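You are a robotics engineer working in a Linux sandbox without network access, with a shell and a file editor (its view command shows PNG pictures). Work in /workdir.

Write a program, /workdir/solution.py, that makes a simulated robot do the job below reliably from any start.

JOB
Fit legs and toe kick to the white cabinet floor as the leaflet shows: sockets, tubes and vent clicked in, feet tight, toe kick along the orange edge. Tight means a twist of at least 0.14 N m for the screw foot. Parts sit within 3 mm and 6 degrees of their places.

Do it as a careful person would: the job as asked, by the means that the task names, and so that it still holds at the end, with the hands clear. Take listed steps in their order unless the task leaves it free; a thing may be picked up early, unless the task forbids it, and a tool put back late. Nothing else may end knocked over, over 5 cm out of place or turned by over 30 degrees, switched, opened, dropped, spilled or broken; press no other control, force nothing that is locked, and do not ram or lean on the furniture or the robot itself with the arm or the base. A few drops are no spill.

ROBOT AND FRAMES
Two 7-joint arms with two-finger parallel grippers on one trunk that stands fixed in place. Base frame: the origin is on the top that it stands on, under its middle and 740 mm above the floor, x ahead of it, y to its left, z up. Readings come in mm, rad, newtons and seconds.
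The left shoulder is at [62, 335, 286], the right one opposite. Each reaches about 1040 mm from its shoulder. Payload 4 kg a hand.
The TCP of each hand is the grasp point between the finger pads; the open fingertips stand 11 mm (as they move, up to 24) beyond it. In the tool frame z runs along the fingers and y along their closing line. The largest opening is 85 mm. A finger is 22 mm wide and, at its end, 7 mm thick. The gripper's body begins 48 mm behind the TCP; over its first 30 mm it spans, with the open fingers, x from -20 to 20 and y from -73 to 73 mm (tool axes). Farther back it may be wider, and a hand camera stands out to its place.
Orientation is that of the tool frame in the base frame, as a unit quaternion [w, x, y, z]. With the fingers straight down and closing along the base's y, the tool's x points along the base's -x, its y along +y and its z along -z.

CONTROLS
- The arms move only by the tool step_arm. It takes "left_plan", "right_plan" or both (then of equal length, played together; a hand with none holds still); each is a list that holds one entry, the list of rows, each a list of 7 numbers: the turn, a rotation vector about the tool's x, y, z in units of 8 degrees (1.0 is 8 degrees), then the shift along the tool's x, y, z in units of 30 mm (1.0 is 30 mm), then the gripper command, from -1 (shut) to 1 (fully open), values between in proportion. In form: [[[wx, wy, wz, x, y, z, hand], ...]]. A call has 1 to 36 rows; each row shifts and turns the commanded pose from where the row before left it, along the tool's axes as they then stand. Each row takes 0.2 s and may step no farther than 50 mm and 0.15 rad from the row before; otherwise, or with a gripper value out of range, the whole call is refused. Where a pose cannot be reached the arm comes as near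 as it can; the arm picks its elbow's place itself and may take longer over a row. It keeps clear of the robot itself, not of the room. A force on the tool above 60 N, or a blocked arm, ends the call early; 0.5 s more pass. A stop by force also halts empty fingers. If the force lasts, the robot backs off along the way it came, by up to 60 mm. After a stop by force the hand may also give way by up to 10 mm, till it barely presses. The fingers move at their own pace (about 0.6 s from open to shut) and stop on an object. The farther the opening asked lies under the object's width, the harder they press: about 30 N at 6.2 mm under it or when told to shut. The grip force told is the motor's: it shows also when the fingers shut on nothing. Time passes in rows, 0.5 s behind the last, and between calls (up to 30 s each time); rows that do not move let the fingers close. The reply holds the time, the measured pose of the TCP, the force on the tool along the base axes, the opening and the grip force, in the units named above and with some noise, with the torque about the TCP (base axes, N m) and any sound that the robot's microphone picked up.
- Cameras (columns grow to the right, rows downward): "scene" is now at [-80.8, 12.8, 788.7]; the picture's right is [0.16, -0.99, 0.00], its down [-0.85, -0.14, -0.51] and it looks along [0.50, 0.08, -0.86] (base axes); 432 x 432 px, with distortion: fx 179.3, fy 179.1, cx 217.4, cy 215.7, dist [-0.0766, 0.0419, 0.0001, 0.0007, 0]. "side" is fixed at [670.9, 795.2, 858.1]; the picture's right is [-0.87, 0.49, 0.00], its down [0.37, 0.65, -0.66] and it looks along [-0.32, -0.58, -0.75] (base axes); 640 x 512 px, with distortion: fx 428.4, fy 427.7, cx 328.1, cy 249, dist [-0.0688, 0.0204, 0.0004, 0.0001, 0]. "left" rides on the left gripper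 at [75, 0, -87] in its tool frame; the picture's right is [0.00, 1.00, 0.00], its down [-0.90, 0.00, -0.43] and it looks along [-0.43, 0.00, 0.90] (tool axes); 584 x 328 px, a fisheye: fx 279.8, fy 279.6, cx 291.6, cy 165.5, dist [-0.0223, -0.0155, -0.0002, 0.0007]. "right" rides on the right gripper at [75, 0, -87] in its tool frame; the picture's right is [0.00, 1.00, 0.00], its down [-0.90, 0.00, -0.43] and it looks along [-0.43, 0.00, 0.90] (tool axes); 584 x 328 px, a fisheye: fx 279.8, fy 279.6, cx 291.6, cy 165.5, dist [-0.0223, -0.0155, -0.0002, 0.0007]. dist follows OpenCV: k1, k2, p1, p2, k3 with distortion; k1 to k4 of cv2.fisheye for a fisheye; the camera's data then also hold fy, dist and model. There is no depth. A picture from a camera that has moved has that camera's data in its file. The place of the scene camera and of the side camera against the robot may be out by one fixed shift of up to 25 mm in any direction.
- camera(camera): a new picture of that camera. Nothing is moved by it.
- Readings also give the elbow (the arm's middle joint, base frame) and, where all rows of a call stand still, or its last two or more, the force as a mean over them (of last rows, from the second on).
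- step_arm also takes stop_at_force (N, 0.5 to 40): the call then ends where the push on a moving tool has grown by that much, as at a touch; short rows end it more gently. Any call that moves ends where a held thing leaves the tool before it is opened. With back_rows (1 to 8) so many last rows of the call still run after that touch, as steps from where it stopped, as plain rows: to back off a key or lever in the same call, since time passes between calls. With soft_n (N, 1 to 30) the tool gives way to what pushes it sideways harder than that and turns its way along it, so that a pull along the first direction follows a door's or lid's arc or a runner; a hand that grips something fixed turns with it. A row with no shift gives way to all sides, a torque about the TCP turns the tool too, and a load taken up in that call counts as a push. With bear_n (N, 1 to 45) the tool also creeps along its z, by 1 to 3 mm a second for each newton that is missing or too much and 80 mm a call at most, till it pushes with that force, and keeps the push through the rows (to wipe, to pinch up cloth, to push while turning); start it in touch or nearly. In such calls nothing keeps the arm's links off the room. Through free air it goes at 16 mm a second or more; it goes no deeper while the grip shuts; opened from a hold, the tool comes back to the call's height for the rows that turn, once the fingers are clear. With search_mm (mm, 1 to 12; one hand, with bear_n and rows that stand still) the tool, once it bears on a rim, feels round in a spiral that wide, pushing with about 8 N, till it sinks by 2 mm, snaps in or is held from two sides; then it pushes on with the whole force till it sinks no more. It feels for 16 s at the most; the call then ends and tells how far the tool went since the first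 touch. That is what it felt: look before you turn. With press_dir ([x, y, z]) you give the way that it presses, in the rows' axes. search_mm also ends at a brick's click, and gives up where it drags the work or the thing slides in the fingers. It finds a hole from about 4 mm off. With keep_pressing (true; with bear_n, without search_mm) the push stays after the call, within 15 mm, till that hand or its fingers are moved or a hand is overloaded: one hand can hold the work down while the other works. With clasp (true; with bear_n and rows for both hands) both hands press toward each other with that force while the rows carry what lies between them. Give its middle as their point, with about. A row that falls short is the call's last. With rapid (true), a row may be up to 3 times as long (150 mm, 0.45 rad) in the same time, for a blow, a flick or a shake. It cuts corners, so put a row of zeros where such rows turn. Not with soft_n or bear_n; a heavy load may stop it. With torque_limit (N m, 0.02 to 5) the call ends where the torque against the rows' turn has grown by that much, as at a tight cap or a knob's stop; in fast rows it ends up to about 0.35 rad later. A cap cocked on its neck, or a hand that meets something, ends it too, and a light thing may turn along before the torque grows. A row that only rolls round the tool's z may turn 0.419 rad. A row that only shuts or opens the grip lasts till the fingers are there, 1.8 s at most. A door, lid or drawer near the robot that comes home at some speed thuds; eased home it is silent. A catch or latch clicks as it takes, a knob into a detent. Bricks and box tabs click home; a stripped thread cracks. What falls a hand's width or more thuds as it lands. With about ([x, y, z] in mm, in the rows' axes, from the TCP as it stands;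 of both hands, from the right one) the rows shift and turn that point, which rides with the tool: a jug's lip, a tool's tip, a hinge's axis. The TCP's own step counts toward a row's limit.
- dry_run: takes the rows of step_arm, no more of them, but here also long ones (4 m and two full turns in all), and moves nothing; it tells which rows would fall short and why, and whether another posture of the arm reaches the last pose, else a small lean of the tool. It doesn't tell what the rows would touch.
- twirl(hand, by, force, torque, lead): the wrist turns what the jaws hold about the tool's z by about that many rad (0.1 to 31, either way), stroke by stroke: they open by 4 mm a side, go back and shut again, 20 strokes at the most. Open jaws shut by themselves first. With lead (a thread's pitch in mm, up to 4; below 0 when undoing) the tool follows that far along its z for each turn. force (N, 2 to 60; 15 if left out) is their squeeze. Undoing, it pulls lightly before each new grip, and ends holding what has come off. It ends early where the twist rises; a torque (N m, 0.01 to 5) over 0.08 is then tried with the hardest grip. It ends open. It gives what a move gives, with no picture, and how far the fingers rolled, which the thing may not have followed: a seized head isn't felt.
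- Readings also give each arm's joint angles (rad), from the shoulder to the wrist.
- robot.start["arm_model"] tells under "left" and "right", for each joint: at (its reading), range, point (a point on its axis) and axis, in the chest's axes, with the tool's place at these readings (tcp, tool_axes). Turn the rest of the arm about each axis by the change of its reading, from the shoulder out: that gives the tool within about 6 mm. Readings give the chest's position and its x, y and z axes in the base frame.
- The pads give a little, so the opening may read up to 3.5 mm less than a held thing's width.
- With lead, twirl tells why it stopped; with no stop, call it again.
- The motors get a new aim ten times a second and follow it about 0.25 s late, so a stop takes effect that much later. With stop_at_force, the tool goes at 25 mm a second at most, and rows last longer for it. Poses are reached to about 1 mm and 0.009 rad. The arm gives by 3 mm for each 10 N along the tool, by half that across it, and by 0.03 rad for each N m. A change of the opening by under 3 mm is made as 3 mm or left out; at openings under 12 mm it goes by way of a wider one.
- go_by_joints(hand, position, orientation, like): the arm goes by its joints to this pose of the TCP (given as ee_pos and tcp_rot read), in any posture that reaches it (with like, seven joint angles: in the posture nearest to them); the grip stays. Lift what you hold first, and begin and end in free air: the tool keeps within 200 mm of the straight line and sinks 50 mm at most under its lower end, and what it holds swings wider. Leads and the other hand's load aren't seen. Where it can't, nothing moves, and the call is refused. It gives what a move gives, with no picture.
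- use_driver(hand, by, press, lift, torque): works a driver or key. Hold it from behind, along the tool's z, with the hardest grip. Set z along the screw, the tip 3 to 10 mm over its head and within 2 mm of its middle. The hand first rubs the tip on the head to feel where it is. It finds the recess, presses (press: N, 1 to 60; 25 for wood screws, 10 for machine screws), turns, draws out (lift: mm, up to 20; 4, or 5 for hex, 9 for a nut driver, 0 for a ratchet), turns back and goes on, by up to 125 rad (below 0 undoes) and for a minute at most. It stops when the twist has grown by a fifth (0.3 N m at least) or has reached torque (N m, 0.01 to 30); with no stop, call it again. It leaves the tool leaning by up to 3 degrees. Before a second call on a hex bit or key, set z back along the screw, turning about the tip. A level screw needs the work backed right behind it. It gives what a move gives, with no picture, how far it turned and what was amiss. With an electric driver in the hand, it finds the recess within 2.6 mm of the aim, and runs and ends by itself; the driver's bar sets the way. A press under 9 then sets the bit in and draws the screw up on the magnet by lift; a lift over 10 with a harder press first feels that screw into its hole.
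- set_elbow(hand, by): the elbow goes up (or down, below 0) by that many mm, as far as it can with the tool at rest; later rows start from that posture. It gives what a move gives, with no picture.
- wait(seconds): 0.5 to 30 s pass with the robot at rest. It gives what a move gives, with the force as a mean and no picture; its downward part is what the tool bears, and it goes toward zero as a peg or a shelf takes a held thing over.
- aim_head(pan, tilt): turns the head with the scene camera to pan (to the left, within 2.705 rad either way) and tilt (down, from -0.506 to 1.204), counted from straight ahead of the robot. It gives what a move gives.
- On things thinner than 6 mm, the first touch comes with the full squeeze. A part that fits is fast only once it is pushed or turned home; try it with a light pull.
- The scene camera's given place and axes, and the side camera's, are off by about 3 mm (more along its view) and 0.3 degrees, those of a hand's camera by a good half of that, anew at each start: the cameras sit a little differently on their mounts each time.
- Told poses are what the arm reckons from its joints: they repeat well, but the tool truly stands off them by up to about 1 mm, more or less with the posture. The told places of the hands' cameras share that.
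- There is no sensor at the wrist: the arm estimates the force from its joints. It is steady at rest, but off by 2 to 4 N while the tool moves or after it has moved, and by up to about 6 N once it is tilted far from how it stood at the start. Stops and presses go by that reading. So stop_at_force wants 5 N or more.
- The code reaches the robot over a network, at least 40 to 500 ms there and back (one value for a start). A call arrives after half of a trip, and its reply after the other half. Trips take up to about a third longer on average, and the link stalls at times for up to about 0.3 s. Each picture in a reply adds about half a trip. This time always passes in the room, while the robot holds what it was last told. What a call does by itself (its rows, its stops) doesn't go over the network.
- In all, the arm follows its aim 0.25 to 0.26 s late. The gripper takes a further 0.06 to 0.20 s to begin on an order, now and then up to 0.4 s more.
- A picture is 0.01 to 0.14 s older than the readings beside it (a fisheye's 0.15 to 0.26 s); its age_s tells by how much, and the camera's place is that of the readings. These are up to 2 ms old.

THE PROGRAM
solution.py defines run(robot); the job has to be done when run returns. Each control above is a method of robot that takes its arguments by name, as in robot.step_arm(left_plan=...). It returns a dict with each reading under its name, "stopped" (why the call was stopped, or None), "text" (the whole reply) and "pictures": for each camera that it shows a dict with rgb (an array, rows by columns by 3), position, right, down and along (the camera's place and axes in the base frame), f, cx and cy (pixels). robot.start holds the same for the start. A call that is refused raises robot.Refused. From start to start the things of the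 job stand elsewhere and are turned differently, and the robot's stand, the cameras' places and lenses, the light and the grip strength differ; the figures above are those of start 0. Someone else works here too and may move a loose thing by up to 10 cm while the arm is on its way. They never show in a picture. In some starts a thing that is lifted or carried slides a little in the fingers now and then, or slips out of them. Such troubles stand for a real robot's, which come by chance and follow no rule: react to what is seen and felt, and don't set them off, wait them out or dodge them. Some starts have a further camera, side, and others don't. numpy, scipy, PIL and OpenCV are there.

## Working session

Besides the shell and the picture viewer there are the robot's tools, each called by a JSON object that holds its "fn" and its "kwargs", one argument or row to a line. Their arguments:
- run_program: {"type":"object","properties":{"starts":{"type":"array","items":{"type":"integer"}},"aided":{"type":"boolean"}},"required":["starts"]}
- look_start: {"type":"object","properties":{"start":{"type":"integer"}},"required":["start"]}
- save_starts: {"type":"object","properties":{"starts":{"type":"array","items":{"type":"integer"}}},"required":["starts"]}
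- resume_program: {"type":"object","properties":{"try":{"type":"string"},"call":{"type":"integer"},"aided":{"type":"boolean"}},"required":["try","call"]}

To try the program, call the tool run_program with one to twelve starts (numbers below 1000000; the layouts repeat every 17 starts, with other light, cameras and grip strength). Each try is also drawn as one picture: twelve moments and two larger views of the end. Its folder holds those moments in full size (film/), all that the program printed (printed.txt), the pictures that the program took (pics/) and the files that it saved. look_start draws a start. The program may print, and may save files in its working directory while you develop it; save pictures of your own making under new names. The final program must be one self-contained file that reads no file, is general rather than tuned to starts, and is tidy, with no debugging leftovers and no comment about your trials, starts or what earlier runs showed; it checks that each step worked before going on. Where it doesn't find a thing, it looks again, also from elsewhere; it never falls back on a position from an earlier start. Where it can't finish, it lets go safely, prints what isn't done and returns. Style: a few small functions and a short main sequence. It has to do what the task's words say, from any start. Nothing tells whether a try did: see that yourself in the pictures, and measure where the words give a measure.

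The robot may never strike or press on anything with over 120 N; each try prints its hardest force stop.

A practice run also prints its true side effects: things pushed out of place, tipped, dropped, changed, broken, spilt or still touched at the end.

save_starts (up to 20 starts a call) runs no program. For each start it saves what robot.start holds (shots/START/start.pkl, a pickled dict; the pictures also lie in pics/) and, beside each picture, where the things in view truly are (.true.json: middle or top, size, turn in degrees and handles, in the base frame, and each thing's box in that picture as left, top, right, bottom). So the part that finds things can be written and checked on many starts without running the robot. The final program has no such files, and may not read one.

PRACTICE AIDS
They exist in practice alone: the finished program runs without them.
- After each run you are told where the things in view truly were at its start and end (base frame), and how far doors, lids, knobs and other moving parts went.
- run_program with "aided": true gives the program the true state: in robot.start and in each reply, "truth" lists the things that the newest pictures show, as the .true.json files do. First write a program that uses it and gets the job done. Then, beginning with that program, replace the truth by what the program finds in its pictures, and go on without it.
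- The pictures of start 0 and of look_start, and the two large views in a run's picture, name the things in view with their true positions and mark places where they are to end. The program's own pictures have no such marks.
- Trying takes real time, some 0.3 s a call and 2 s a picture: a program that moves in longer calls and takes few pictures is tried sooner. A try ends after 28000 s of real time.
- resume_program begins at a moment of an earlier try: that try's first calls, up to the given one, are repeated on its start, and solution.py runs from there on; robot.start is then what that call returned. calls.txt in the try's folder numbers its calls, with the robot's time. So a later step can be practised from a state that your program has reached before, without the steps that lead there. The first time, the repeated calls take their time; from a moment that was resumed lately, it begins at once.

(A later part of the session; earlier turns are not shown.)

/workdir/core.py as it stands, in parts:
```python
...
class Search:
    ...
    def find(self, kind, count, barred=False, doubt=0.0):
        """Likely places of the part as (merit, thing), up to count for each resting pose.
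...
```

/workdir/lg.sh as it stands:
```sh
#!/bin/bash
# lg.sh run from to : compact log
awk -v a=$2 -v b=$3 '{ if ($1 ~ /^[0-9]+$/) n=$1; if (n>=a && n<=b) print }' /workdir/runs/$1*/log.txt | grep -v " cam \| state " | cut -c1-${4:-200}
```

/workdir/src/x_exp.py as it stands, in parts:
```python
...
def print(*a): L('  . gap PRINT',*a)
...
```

View /workdir/v/a.png

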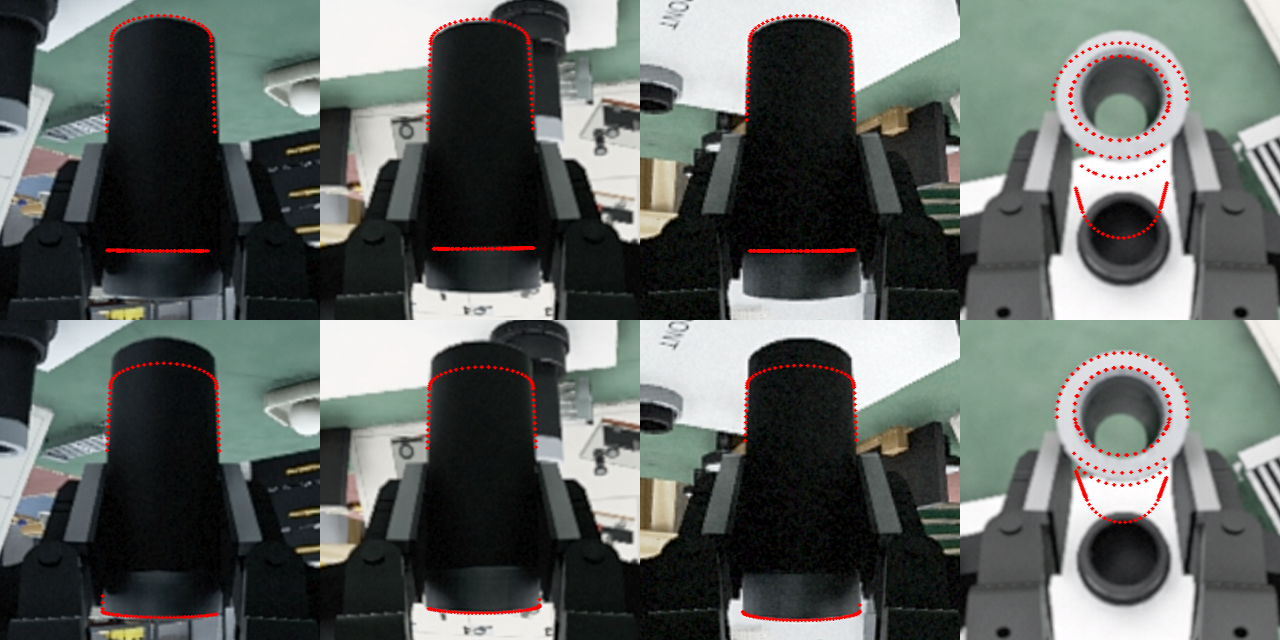

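```bash
cd /workdir; python3 - <<'E'
import glob,re
for f in sorted(glob.glob('runs/02[0-3]*/log.txt')):
    L=open(f).read().split('\n')
    for i,l in enumerate(L):
        if '. hover' in l and 'socket' not in l:
            k=next(k for k in range(i,len(L)) if re.search('gap (snap|slip|screw)',L[k]))
            seg=L[i:k+1]
            if any('bear=12' in s for s in seg):
                print(f.split('/')[1],l[10:16],l[l.find(' T('):] if ' T(' in l else '',[ (re.search(r',([-\d.]+)\) F',s)[1],'S' if 'sear' in s else re.search(r'(bear|stop)=\d+',s)[0]) for s in seg if re.search('(bear|stop)=',s)][:6],L[k][7:])
E
./lg.sh 023_start48 392 476 190 | grep -v "go_b"
```

```text
021_start2 foot(2  T(0.1,-0.6,0.2) y159.0 t1 [('150.8', 'stop=9'), ('129.1', 'stop=9'), ('129.0', 'bear=12')]  screw_in (-0.5,0.3,3.9) clicks 0
021_start2 foot(4  T(-0.1,-0.1,0.0) y142.0 t1 [('150.7', 'stop=9'), ('129.2', 'stop=9'), ('129.1', 'bear=12')]  screw_in (-2.2,-0.3,3.2) clicks 0
021_start2 foot(2  T(1.3,0.7,0.1) y-174.0 t0 [('150.2', 'stop=9'), ('129.3', 'stop=9'), ('129.2', 'bear=12')]  screw_in (-1.2,-0.1,3.4) clicks 0
021_start2 foot(3  T(0.6,0.8,0.0) y90.0 t0 [('151.6', 'stop=9'), ('129.2', 'stop=9'), ('129.2', 'bear=12')]  screw_in (0.2,1.7,1.9) clicks 0
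021_start4 tube(3  T(0.1,-0.7,-0.1) y-135.0 t0 [('98.5', 'stop=9'), ('92.9', 'stop=9'), ('76.4', 'bear=12'), ('75.4', 'bear=22')]  snap_in (0.2,-0.9,-0.6) clicks 1
021_start5 tube(3  T(-1.4,-0.8,-0.4) y-150.0 t0 [('100.2', 'stop=9'), ('94.3', 'stop=9'), ('78.4', 'bear=12'), ('76.9', 'bear=22')]  snap_in (1.5,0.3,-0.6) clicks 1
021_start5 tube(2  T(-0.2,-1.3,-0.9) y-74.0 t0 [('99.1', 'stop=9'), ('91.6', 'stop=9'), ('76.1', 'bear=12'), ('74.6', 'bear=22')]  snap_in (0.7,0.1,-1.7) clicks 1
021_start7 tube(2  T(-0.5,0.7,1.1) y48.0 t2 [('100.6', 'stop=9'), ('95.4', 'stop=9'), ('78.4', 'bear=12')]  snap_in (-0.5,1.6,0.2) clicks 1
021_start7 tube(4  T(0.9,6.2,-2.0) y78.0 t3 [('102.6', 'stop=9'), ('97.2', 'stop=9'), ('97.0', 'bear=12'), ('97.0', 'S'), ('96.5', 'bear=22'), ('96.2', 'bear=32')]  snap_in (-2.2,0.3,-25.9) clicks 0
021_start7 tube(4  T(6.6,8.8,0.2) y61.0 t17 [('100.1', 'stop=9'), ('98.7', 'stop=9'), ('98.6', 'bear=12'), ('98.1', 'S'), ('98.0', 'bear=22'), ('88.2', 'bear=32')]  snap_in (3.5,4.7,-27.9) clicks 0
021_start7 tube(4  T(0.2,0.1,0.3) y48.0 t0 [('99.4', 'stop=9'), ('94.3', 'stop=9'), ('93.9', 'bear=12'), ('78.1', 'S'), ('76.3', 'bear=22')]  snap_in (-0.3,0.8,0.2) clicks 1
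021_start7 foot(4  T(0.2,0.2,-0.1) y159.0 t1 [('151.4', 'stop=9'), ('129.1', 'stop=9'), ('129.1', 'bear=12')]  screw_in (-1.7,0.1,1.5) clicks 0
021_start7 foot(2  T(-0.3,-0.1,0.4) y11.0 t0 [('151.5', 'stop=9'), ('129.4', 'stop=9'), ('129.3', 'bear=12')]  screw_in (-2.1,0.9,3.4) clicks 0
021_start7 foot(4  T(1.6,-1.2,-0.4) y135.0 t0 [('152.0', 'stop=9'), ('129.4', 'stop=9'), ('129.4', 'bear=12')]  screw_in (-0.6,-0.0,2.4) clicks 0
021_start7 foot(2  T(0.4,1.1,-0.3) y-68.0 t0 [('151.8', 'stop=9'), ('129.4', 'stop=9'), ('129.3', 'bear=12')]  screw_in (1.1,0.6,3.4) clicks 0
021_start7 toe ki  T(-1.0,2.5,6.8) y92.0 t0 [('104.6', 'stop=10'), ('102.2', 'stop=9'), ('82.0', 'stop=9'), ('81.7', 'bear=12')]  slip_on (0.1,-0.9,7.3) clicks 0
022_start17 tube(3  T(0.2,0.7,2.4) y-112.0 t0 [('99.2', 'stop=9'), ('80.8', 'stop=9'), ('80.7', 'bear=12'), ('79.3', 'bear=22')]  snap_in (-0.0,-0.1,1.9) clicks 1
022_start17 foot(3  T(-1.1,0.4,0.2) y-39.0 t0 [('150.8', 'stop=9'), ('129.2', 'stop=9'), ('129.1', 'bear=12')]  screw_in (-0.4,0.2,3.2) clicks 0
022_start17 foot(4  T(-0.7,-0.5,0.3) y-34.0 t1 [('150.9', 'stop=9'), ('129.5', 'stop=9'), ('129.5', 'bear=12')]  screw_in (-0.8,-0.9,4.9) clicks 0
022_start17 foot(3  T(-0.7,1.0,0.6) y31.0 t1 [('151.7', 'stop=9'), ('129.1', 'stop=9'), ('129.0', 'bear=12')]  screw_in (-0.6,0.5,4.1) clicks 0
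022_start17 foot(2  T(-0.3,0.4,-0.1) y-72.0 t1 [('152.3', 'stop=9'), ('130.2', 'stop=9'), ('130.1', 'bear=12')]  screw_in (-0.9,-1.2,3.2) clicks 0
022_start21 clip(2  T(1.4,0.2,-0.0) y-90.0 t0 [('48.3', 'stop=9'), ('47.6', 'stop=9'), ('47.6', 'bear=12'), ('37.9', 'S')]  slip_on (1.3,-0.1,0.1) clicks 0
022_start21 foot(3  T(-1.4,0.3,0.2) y75.0 t0 [('151.3', 'stop=9'), ('145.5', 'stop=9'), ('129.9', 'bear=12')]  screw_in (2.5,1.3,2.7) clicks 0
022_start21 foot(2  T(-1.7,-1.3,-0.4) y76.0 t1 [('151.7', 'stop=9'), ('128.7', 'stop=9'), ('128.7', 'bear=12')]  screw_in (2.9,-0.1,1.8) clicks 0
022_start21 foot(3  T(-0.7,-1.5,0.3) y-60.0 t0 [('153.9', 'stop=9'), ('131.6', 'stop=9'), ('131.6', 'bear=12')]  screw_in (2.0,4.4,3.1) clicks 0
022_start21 foot(2  T(-1.0,-1.3,0.1) y-86.0 t0 [('150.7', 'stop=9'), ('129.1', 'stop=9'), ('129.1', 'bear=12')]  screw_in (0.5,-1.2,2.9) clicks 0
022_start22 clip(2  T(-0.8,-0.1,0.6) y-85.0 t0 [('50.4', 'stop=9'), ('46.5', 'stop=9'), ('38.1', 'bear=12')]  slip_on (-0.1,0.7,0.2) clicks 0
022_start22 tube(2  T(-0.3,-0.5,2.1) y80.0 t0 [('100.2', 'stop=9'), ('97.2', 'stop=9'), ('97.0', 'bear=12'), ('81.0', 'S'), ('79.5', 'bear=22')]  snap_in (-0.7,0.7,1.6) clicks 1
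022_start22 foot(4  T(-0.3,-1.1,-0.0) y38.0 t0 [('151.4', 'stop=9'), ('129.1', 'stop=9'), ('129.0', 'bear=12')]  screw_in (-0.5,1.1,2.5) clicks 0
022_start22 foot(2  T(0.3,-0.3,0.4) y129.0 t1 [('150.6', 'stop=9'), ('129.2', 'stop=9'), ('129.1', 'bear=12')]  screw_in (-0.4,0.6,2.8) clicks 0
022_start22 foot(3  T(-0.2,-0.7,-0.3) y140.0 t0 [('151.5', 'stop=9'), ('129.7', 'stop=9'), ('129.6', 'bear=12')]  screw_in (0.2,-0.7,3.5) clicks 0
022_start22 foot(2  T(0.5,-1.7,-0.0) y-121.0 t0 [('151.0', 'stop=9'), ('128.9', 'stop=9'), ('128.9', 'bear=12')]  screw_in (0.9,2.5,3.9) clicks 0
022_start22 vent(2  [('152.9', 'stop=10'), ('150.4', 'stop=9'), ('146.0', 'stop=9'), ('139.6', 'bear=12'), ('108.0', 'S'), ('107.5', 'bear=22')]  snap_in (-2.1,9.3,-1.2) clicks 1
022_start23 tube(2  T(-0.3,-2.4,3.1) y45.0 t4 [('98.9', 'stop=9'), ('98.5', 'stop=9'), ('98.2', 'bear=12'), ('80.6', 'S'), ('78.7', 'bear=22')]  snap_in (-1.9,-5.0,2.7) clicks 1
022_start23 foot(3  T(0.9,-1.2,0.2) y35.0 t0 [('150.3', 'stop=9'), ('129.0', 'stop=9'), ('129.0', 'bear=12')]  screw_in (-1.6,-0.8,2.4) clicks 0
022_start23 foot(2  T(-0.4,0.6,-0.0) y105.0 t0 [('152.5', 'stop=9'), ('129.8', 'stop=9'), ('129.7', 'bear=12')]  screw_in (-2.9,2.6,2.2) clicks 0
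022_start23 foot(3  T(0.7,0.6,0.2) y-18.0 t1 [('151.1', 'stop=9'), ('128.9', 'stop=9'), ('128.8', 'bear=12')]  screw_in (-1.2,0.4,3.8) clicks 0
022_start23 foot(2  T(-0.8,0.7,-0.3) y34.0 t1 [('152.0', 'stop=9'), ('129.6', 'stop=9'), ('129.6', 'bear=12')]  screw_in (-1.4,1.1,2.7) clicks 0
022_start25 foot(3  T(-0.6,-0.2,-0.0) y34.0 t0 [('151.4', 'stop=9'), ('129.2', 'stop=9'), ('129.1', 'bear=12')]  screw_in (-1.8,0.6,2.6) clicks 0
022_start25 foot(3  T(0.7,0.5,0.2) y15.0 t1 [('152.7', 'stop=9'), ('131.3', 'stop=9'), ('131.3', 'bear=12')]  screw_in (-0.0,-0.2,2.4) clicks 0
022_start25 foot(2  T(-0.6,0.4,-0.0) y-80.0 t1 [('151.5', 'stop=9'), ('129.4', 'stop=9'), ('129.3', 'bear=12')]  screw_in (-0.6,0.2,3.2) clicks 0
022_start25 foot(2  T(-0.8,0.1,-0.2) y-38.0 t1 [('152.5', 'stop=9'), ('129.9', 'stop=9'), ('129.9', 'bear=12')]  screw_in (0.6,2.3,0.1) clicks 0
022_start25 vent(2  [('152.0', 'stop=10'), ('148.9', 'stop=9'), ('145.7', 'stop=9'), ('112.0', 'bear=12'), ('107.8', 'bear=22'), ('106.3', 'bear=32')]  snap_in (1.4,3.9,-9.6) clicks 0
022_start25 vent(2  [('152.7', 'stop=10'), ('149.2', 'stop=9'), ('145.0', 'stop=9'), ('137.9', 'bear=12'), ('131.2', 'S'), ('130.7', 'bear=22')]  snap_in (1.7,4.9,3.8) clicks 0
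022_start25 vent(2  [('151.8', 'stop=10'), ('149.7', 'stop=9'), ('145.9', 'stop=9'), ('138.5', 'bear=12'), ('123.3', 'S'), ('122.9', 'bear=22')]  snap_in (2.0,5.0,3.3) clicks 0
022_start27 tube(2  T(-1.6,-1.8,1.2) y49.0 t4 [('104.5', 'stop=9'), ('102.8', 'stop=9'), ('102.8', 'bear=12'), ('83.6', 'S')]  snap_in (-4.3,-3.5,1.2) clicks 1
022_start27 tube(3  T(0.6,0.1,-0.6) y79.0 t0 [('103.3', 'stop=9'), ('96.8', 'stop=9'), ('82.5', 'bear=12'), ('79.5', 'bear=22')]  snap_in (-0.6,-0.4,-1.4) clicks 1
022_start27 foot(3  T(0.9,0.6,-0.2) y-49.0 t1 [('152.2', 'stop=9'), ('129.4', 'stop=9'), ('129.4', 'bear=12')]  screw_in (-0.6,0.1,2.1) clicks 0
022_start27 foot(2  T(1.2,0.6,-0.4) y94.0 t1 [('151.8', 'stop=9'), ('129.3', 'stop=9'), ('129.1', 'bear=12')]  screw_in (-0.1,-1.1,1.1) clicks 0
022_start27 foot(3  T(0.5,1.0,-0.1) y-69.0 t1 [('155.0', 'stop=9'), ('132.0', 'stop=9'), ('132.0', 'bear=12')]  screw_in (-0.0,-0.7,2.0) clicks 0
022_start27 foot(2  T(0.8,-2.3,3.1) y139.0 t1 [('153.8', 'stop=9'), ('150.8', 'stop=9'), ('135.0', 'bear=12')]  screw_in (-1.7,1.2,5.3) clicks 0
022_start28 foot(3  T(-0.7,0.3,-0.3) y39.0 t1 [('151.8', 'stop=9'), ('129.6', 'stop=9'), ('129.5', 'bear=12')]  screw_in (0.5,-1.6,3.2) clicks 0
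022_start28 foot(3  T(-0.3,-1.0,0.4) y143.0 t0 [('151.7', 'stop=9'), ('129.7', 'stop=9'), ('129.6', 'bear=12')]  screw_in (-1.6,-1.3,3.1) clicks 0
022_start28 foot(2  T(-1.2,-0.3,-0.2) y176.0 t1 [('152.3', 'stop=9'), ('129.7', 'stop=9'), ('129.6', 'bear=12')]  screw_in (-1.6,-0.4,2.8) clicks 0
022_start28 foot(2  T(-0.8,-0.7,-0.2) y19.0 t1 [('152.0', 'stop=9'), ('129.8', 'stop=9'), ('129.8', 'bear=12')]  screw_in (0.5,-0.8,2.5) clicks 0
022_start29 foot(2  T(0.5,-0.3,-0.1) y-49.0 t1 [('152.4', 'stop=9'), ('129.8', 'stop=9'), ('129.7', 'bear=12')]  screw_in (-2.6,0.2,2.3) clicks 0
022_start29 foot(3  T(-0.1,0.6,-0.1) y-21.0 t0 [('154.0', 'stop=9'), ('131.7', 'stop=9'), ('131.6', 'bear=12')]  screw_in (-1.3,0.1,3.5) clicks 0
022_start29 foot(1  T(1.1,-0.1,0.2) y46.0 t0 [('151.3', 'stop=9'), ('129.7', 'stop=9'), ('129.7', 'bear=12')]  screw_in (-0.4,-0.8,2.8) clicks 0
022_start29 foot(1  T(-0.9,-0.6,-0.0) y-104.0 t0 [('152.3', 'stop=9'), ('129.5', 'stop=9'), ('129.5', 'bear=12')]  screw_in (1.2,0.9,3.3) clicks 0
022_start30 tube(3  T(0.5,-0.3,0.5) y-106.0 t1 [('98.3', 'stop=9'), ('94.0', 'stop=9'), ('77.7', 'bear=12'), ('76.6', 'bear=22')]  snap_in (0.4,-0.4,-0.5) clicks 1
022_start30 foot(3  T(0.6,1.0,-0.2) y-46.0 t0 [('154.9', 'stop=9'), ('132.2', 'stop=9'), ('132.1', 'bear=12')]  screw_in (-0.9,-0.3,2.9) clicks 0
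022_start30 foot(2  T(0.4,0.2,-0.2) y107.0 t0 [('152.4', 'stop=9'), ('130.0', 'stop=9'), ('129.9', 'bear=12')]  screw_in (-0.4,-0.6,4.5) clicks 0
022_start30 foot(2  T(0.4,1.3,-0.3) y-99.0 t0 [('151.4', 'stop=9'), ('128.2', 'stop=9'), ('128.2', 'bear=12')]  screw_in (-3.7,-0.6,3.8) clicks 0
022_start31 clip(2  T(-0.3,1.3,-0.4) y-90.0 t0 [('50.5', 'stop=9'), ('46.4', 'stop=9'), ('37.9', 'bear=12')]  slip_on (0.2,0.4,-0.1) clicks 0
022_start31 tube(2  T(-0.2,-0.5,-0.4) y44.0 t0 [('100.1', 'stop=9'), ('94.3', 'stop=9'), ('77.2', 'bear=12'), ('76.0', 'bear=22')]  snap_in (0.3,0.5,-1.1) clicks 1
022_start31 foot(3  T(-0.2,-0.8,0.6) y-65.0 t0 [('152.2', 'stop=9'), ('129.7', 'stop=9'), ('129.7', 'bear=12')]  screw_in (0.8,1.0,3.0) clicks 0
022_start31 foot(2  T(-1.4,0.1,-0.3) y-39.0 t0 [('152.2', 'stop=9'), ('129.5', 'stop=9'), ('129.5', 'bear=12')]  screw_in (0.8,0.9,3.4) clicks 0
022_start31 foot(3  T(-1.0,-0.8,-0.2) y-90.0 t0 [('153.7', 'stop=9'), ('130.9', 'stop=9'), ('130.9', 'bear=12')]  screw_in (0.3,2.5,2.2) clicks 0
022_start31 foot(2  T(0.4,-0.4,0.1) y-29.0 t0 [('150.6', 'stop=9'), ('129.1', 'stop=9'), ('129.1', 'bear=12')]  screw_in (-1.7,0.1,3.1) clicks 0
022_start32 tube(1  T(-0.1,-0.4,0.9) y102.0 t0 [('112.6', 'stop=9'), ('108.9', 'stop=9'), ('92.4', 'bear=12'), ('91.5', 'bear=22')]  snap_in (-0.4,-0.3,0.6) clicks 1
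022_start32 foot(3  T(-0.9,-0.3,0.2) y107.0 t0 [('151.8', 'stop=9'), ('129.5', 'stop=9'), ('129.5', 'bear=12')]  screw_in (-0.9,0.9,0.9) clicks 0
022_start32 foot(1  T(-1.1,-0.6,-0.4) y-153.0 t1 [('154.3', 'stop=9'), ('131.6', 'stop=9'), ('131.6', 'bear=12')]  screw_in (-0.9,1.4,2.5) clicks 0
022_start32 foot(3  T(-0.5,-0.4,0.0) y-161.0 t0 [('151.9', 'stop=9'), ('130.0', 'stop=9'), ('129.9', 'bear=12')]  screw_in (-1.7,2.1,1.8) clicks 0
022_start32 foot(1  T(0.6,-1.0,-0.1) y-61.0 t1 [('152.5', 'stop=9'), ('129.3', 'stop=9'), ('129.3', 'bear=12')]  screw_in (-0.8,1.3,1.8) clicks 0
022_start33 clip(2  T(1.8,0.2,13.2) y-93.0 t14 [('52.0', 'stop=9'), ('47.3', 'stop=9'), ('47.3', 'bear=12'), ('46.0', 'S')]  slip_on (0.8,0.8,8.7) clicks 0
022_start33 clip(2  T(-0.8,0.3,12.8) y-90.0 t15 [('64.1', 'stop=9'), ('60.1', 'bear=12'), ('54.6', 'S')]  slip_on (3.3,-1.5,17.0) clicks 0
022_start33 tube(3  T(-0.1,-1.5,0.8) y41.0 t4 [('100.3', 'stop=9'), ('97.9', 'stop=9'), ('97.8', 'bear=12'), ('79.8', 'S'), ('78.2', 'bear=22')]  snap_in (-2.4,-2.5,0.9) clicks 1
022_start33 foot(3  T(0.4,0.7,0.3) y-126.0 t0 [('151.2', 'stop=9'), ('129.5', 'stop=9'), ('129.4', 'bear=12')]  screw_in (-0.3,1.9,1.3) clicks 0
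022_start33 foot(2  T(0.1,0.3,-0.5) y-90.0 t1 [('152.5', 'stop=9'), ('129.7', 'stop=9'), ('129.7', 'bear=12')]  screw_in (-1.5,-0.6,2.6) clicks 0
022_start33 foot(3  T(0.4,-0.4,-0.3) y-65.0 t0 [('152.5', 'stop=9'), ('129.8', 'stop=9'), ('129.6', 'bear=12')]  screw_in (0.6,2.1,2.5) clicks 0
022_start33 foot(2  T(-0.5,-0.6,0.0) y9.0 t0 [('150.0', 'stop=9'), ('129.0', 'stop=9'), ('129.0', 'bear=12')]  screw_in (1.3,0.4,2.8) clicks 0
023_start40 foot(3  T(-0.6,1.2,-0.1) y35.0 t1 [('151.6', 'stop=9'), ('129.3', 'stop=9'), ('129.3', 'bear=12')]  screw_in (1.2,-1.9,2.6) clicks 0
023_start40 foot(3  T(0.3,-0.2,-0.4) y-10.0 t1 [('153.0', 'stop=9'), ('129.7', 'stop=9'), ('129.6', 'bear=12')]  screw_in (-1.4,-1.0,2.1) clicks 0
023_start40 foot(2  T(-0.5,0.3,-0.4) y-47.0 t0 [('151.9', 'stop=9'), ('129.2', 'stop=9'), ('129.1', 'bear=12')]  screw_in (-2.2,2.2,2.9) clicks 0
023_start40 foot(2  T(-0.1,0.2,0.3) y0.0 t0 [('150.9', 'stop=9'), ('129.0', 'stop=9'), ('128.9', 'bear=12')]  screw_in (-0.1,-1.0,2.8) clicks 0
023_start42 foot(3  T(-0.2,0.0,-0.1) y-179.0 t0 [('151.9', 'stop=9'), ('129.5', 'stop=9'), ('129.4', 'bear=12')]  screw_in (-1.6,0.5,3.0) clicks 0
023_start42 foot(3  T(-0.7,-0.1,-0.4) y-86.0 t0 [('154.6', 'stop=9'), ('131.9', 'stop=9'), ('131.8', 'bear=12')]  screw_in (-1.0,2.1,2.5) clicks 0
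023_start42 foot(2  T(-0.6,-0.8,-0.4) y-71.0 t1 [('152.2', 'stop=9'), ('129.5', 'stop=9'), ('129.5', 'bear=12')]  screw_in (-0.4,-0.6,3.1) clicks 0
023_start42 foot(2  T(0.2,-0.1,-0.1) y-52.0 t1 [('152.0', 'stop=9'), ('129.0', 'stop=9'), ('129.0', 'bear=12')]  screw_in (-0.7,0.9,2.7) clicks 0
023_start44 foot(2  T(0.2,-1.7,0.1) y78.0 t1 [('151.2', 'stop=9'), ('129.5', 'stop=9'), ('129.4', 'bear=12')]  screw_in (-2.1,2.9,2.0) clicks 0
023_start44 foot(3  T(0.3,-0.7,-0.2) y-80.0 t1 [('152.4', 'stop=9'), ('129.9', 'stop=9'), ('129.8', 'bear=12')]  screw_in (2.2,2.5,3.1) clicks 0
023_start44 foot(3  T(0.7,0.5,-0.0) y-26.0 t0 [('154.3', 'stop=9'), ('131.4', 'stop=9'), ('131.4', 'bear=12')]  screw_in (-1.3,-0.2,3.1) clicks 0
023_start44 foot(2  T(-0.1,-0.3,-0.1) y171.0 t0 [('151.9', 'stop=9'), ('129.5', 'stop=9'), ('129.4', 'bear=12')]  screw_in (1.0,-0.6,2.3) clicks 0
023_start45 tube(2  T(1.6,2.1,2.1) y-105.0 t2 [('101.6', 'stop=9'), ('97.5', 'stop=9'), ('82.5', 'bear=12'), ('81.0', 'bear=22')]  snap_in (0.7,2.4,1.5) clicks 1
  . fit_resting 0.36 d(-0.9,0.1,0.0) cabinet floor(322.1,122.6,9.0) yaw-0.8 up1.00 T(-0.9,0.6,0.0) y-91.0 t0 
  . fit_resting 0.36 d(-0.9,0.1,0.0) cabinet floor(322.1,122.6,9.0) yaw-0.8 up1.00 T(-0.9,0.6,0.0) y-91.0 t0 
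  . measure_board gap measured (-98.3,1.7,21.7)  clip(-68.8,-125.2,32.0) y0 t0  clip(-70.2,124.8,32.0) y0 t0 board(-98.1,2.3,66.0) y0 t0 [11s]
394 1298 step r (223.6,126.5,74.4) F(-2,-0,0) w22.3 stop=10 
395 1299 step r (223.5,126.7,74.5) F(-2,-0,-0) w12.1  
396 1301 step r (223.5,125.1,74.5) F(-2,-0,0) w12.1 stop=12 
397 1302 step r (223.5,125.1,74.5) F(-2,-0,-0) w22.3  
398 1304 step r (223.2,125.0,144.9) F(-0,-0,-1) w22.3  
  . gap after toe kick(223.8,124.0,65.7) yaw-0.8 up1.00 T(-0.2,-0.0,-0.3) y89.0 t0
  . fit_resting 0.34 d(-0.3,-0.3,0.0) cabinet floor(321.8,122.3,9.0) yaw-0.9 up1.00 T(-1.2,0.3,0.0) y-91.0 t0 
  . fit_resting 0.34 d(-0.3,-0.3,0.0) cabinet floor(321.8,122.2,9.0) yaw-0.9 up1.00 T(-1.2,0.2,0.0) y-91.0 t0 
  . measure_board gap measured (-99.0,-0.3,21.7)  clip(-69.8,-125.2,32.0) y0 t0  clip(-70.2,124.8,32.0) y0 t0 board(-99.0,0.3,66.0) y0 t0 [62s]
  . choose 8.7 left vent(468.7,221.8,9.5) yaw9.0 up0.00 fit=DRAG[10. 50.] w0 toolz(0.00,0.00,-1.00) hold(-33,0,19) [7s]
409 1360 step l (180.0,604.0,339.7) F(-1,-2,-1) w10.1  
  . fit_resting 0.77 d(-0.7,2.5,0.0) vent(468.0,224.1,9.5) yaw8.4 up0.00 
413 1373 step l (467.8,224.1,39.6) F(-2,-2,1) w10.1 stop=6 stopp:row 27 (left): F
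414 1379 step l (479.1,271.7,39.6) F(-1,-5,6) w10.1 bear=7 
415 1380 step l (479.1,271.8,39.6) F(-1,-5,6) w10.1  
416 1383 step l (478.3,274.4,106.1) F(-1,-2,-0) w10.1  
  . gap after toe kick(223.0,123.8,65.7) yaw-1.1 up1.00 T(-1.0,-0.2,-0.3) y89.0 t0
  . choose 7.8 left vent(478.0,274.1,9.5) yaw8.4 up0.00 fit=False w38 toolz(0.10,-0.70,-0.71) hold(-15,45,19) 
419 1389 step l (477.7,274.3,106.3) F(-0,-2,-0) w48.1  
  . fit_resting 0.77 d(1.7,-2.9,-0.0) vent(479.7,271.5,9.5) yaw9.2 up0.00 
425 1410 step l (473.6,317.0,24.9) F(0,-3,0) w48.1 stop=12 
426 1412 step l (473.0,315.8,24.7) F(-1,-4,-0) w38.0  
427 1415 step l (473.6,316.3,93.9) F(-1,-4,-1) w38.0  
  . fit_held 0.68 d(-0.5,-0.5,0.4)(0.0,-0.2,0.0) vent(480.3,271.3,78.6) yaw-103.3 up-0.00 
  . fit_held 0.70 d(-2.3,-0.3,5.8)(0.0,5.7,-0.0) vent(481.0,268.0,71.5) yaw99.5 up-0.00 
  . chamfer_evidence -0.7 
  . destination vent(252.0,-158.0,60.5) yaw-135.0 up0.00 final=False q(0.8,0.7,0.0,1.7,-0.9,1.1,2.2) 
  . chamfer_evidence 0.8 
435 1439 step l (262.4,-147.4,121.1) F(-1,-2,1) w38.0 stop=8 
436 1442 step l (262.7,-146.8,110.2) F(-2,-3,3) w38.0 stop=6 stopp:row 9 (left): F
437 1444 step l (262.7,-146.8,110.1) F(-2,-3,2) w48.1  
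438 1446 step l (262.5,-146.6,180.6) F(-1,-3,-0) w48.1  
  . gap after toe kick(223.0,123.8,65.7) yaw-1.1 up1.00 T(-1.0,-0.2,-0.3) y89.0 t0
  . choose 2.2 right vent(252.0,-158.0,60.5) yaw-135.0 up0.00 fit=True w12 toolz(-0.61,0.61,-0.50) hold(0,-10,39) 
443 1457 step r (180.9,-603.2,339.4) F(-0,0,-0) w22.3  
  . fit_resting 0.77 d(-1.1,1.0,-0.0) vent(250.9,-157.0,60.5) yaw-135.0 up0.00 
448 1468 step r (265.4,-171.6,70.4) F(-0,0,0) w22.3 stop=12 
449 1470 step r (265.3,-171.7,70.5) F(-0,0,0) w12.1  
450 1473 step r (265.8,-171.7,140.1) F(-1,1,-0) w12.1  
  . fit_held 0.89 d(0.0,0.1,0.3)(-0.0,-0.1,-0.0) vent(251.1,-156.8,129.7) yaw-135.1 up0.00 
  . fit_held 0.89 d(-0.0,0.1,0.3)(-0.0,-0.1,-0.0) vent(251.1,-156.8,129.6) yaw-135.1 up0.00 
  . chamfer_evidence 1.4 
  . destination vent(223.0,123.8,90.7) yaw-1.1 up1.00 final=True q(1.2,0.3,0.2,2.1,-0.9,0.4,-1.8) 
  . chamfer_evidence 2.5 
  . fit_resting 0.68 d(1.0,1.1,0.0) cabinet floor(323.0,123.3,9.0) yaw-1.5 up1.00 T(0.0,1.3,0.0) y-91.0 t0 
  . fit_resting 0.68 d(1.1,1.2,0.0) cabinet floor(323.0,123.4,9.0) yaw-1.6 up1.00 T(0.0,1.4,0.0) y-91.0 t0 
  . hover vent(223.0,124.0,160.3) yaw-0.9 up1.00
459 1498 step r (223.7,115.1,156.2) F(0,0,1) w12.1 stop=10 
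  . low vent(224.0,125.2,135.2) yaw-1.8 up1.00
462 1501 step r (223.6,115.4,152.4) F(-0,1,0) w12.1 stop=9 
463 1503 step r (224.2,116.3,150.3) F(-1,-1,-1) w12.1 stop=9 stopp:row 6 (right): F
464 1506 step r (224.0,116.5,141.9) F(-1,-1,6) w12.1 bear=12 
465 1509 step r (224.0,116.2,136.8) F(-1,0,1) w12.1 bear=12 sear=3 stopp:row 8 (right): it sank and bears again, or is held from two sides the r:[0.1, -0.4, -5.2]
466 1511 step r (225.0,120.0,131.4) F(-2,-0,20) w12.1 bear=22 
467 1514 step r (224.8,120.6,126.1) F(-2,-4,30) w12.1 bear=32 
468 1516 step r (224.9,120.7,125.6) F(-2,0,-0) w18.0  
469 1517 step r (224.9,120.7,125.7) F(-2,0,0) w12.1  
470 1518 step r (224.9,120.7,125.7) F(-2,0,0) w12.1 bear=22 right:row 1 (row 1: the arm can't take that pose from this posture; short by 0.0 mm and 0.0 rad)
471 1520 step r (224.9,120.7,125.7) F(-2,0,0) w12.1 bear=36 right:row 1 (row 1: the arm can't take that pose from this posture; short by 0.0 mm and 0.0 rad)
  !! TROUBLE the vent did not click
  . gap snap_in (1.5,7.0,14.7) clicks 0
  . gap PRINT Trying again: the vent did not click.
472 1523 step r (224.1,123.4,193.4) F(-0,1,-0) w12.1  
  . fit_resting 0.41 d(0.7,-1.0,0.0) cabinet floor(323.7,122.3,9.0) yaw-1.1 up1.00 T(0.7,0.3,0.0) y-91.0 t0 
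  . fit_resting 0.41 d(0.7,-1.1,0.0) cabinet floor(323.7,122.3,9.0) yaw-1.1 up1.00 T(0.7,0.3,0.0) y-91.0 t0 
  . measure_board gap measured (-99.0,4.7,21.7)  clip(-69.8,-125.2,32.0) y0 t0  clip(-69.2,126.8,32.0) y0 t0 board(-98.1,5.3,66.0) y0 t0 [11s]
  . destination vent(252.0,-158.0,19.0) yaw90.0 up1.00 final=False q(0.5,0.6,0.0,2.0,-0.3,1.1,-0.3) Traceback (most recent call last):
  File "<stdin>", line 6, in <module>
StopIteration
```

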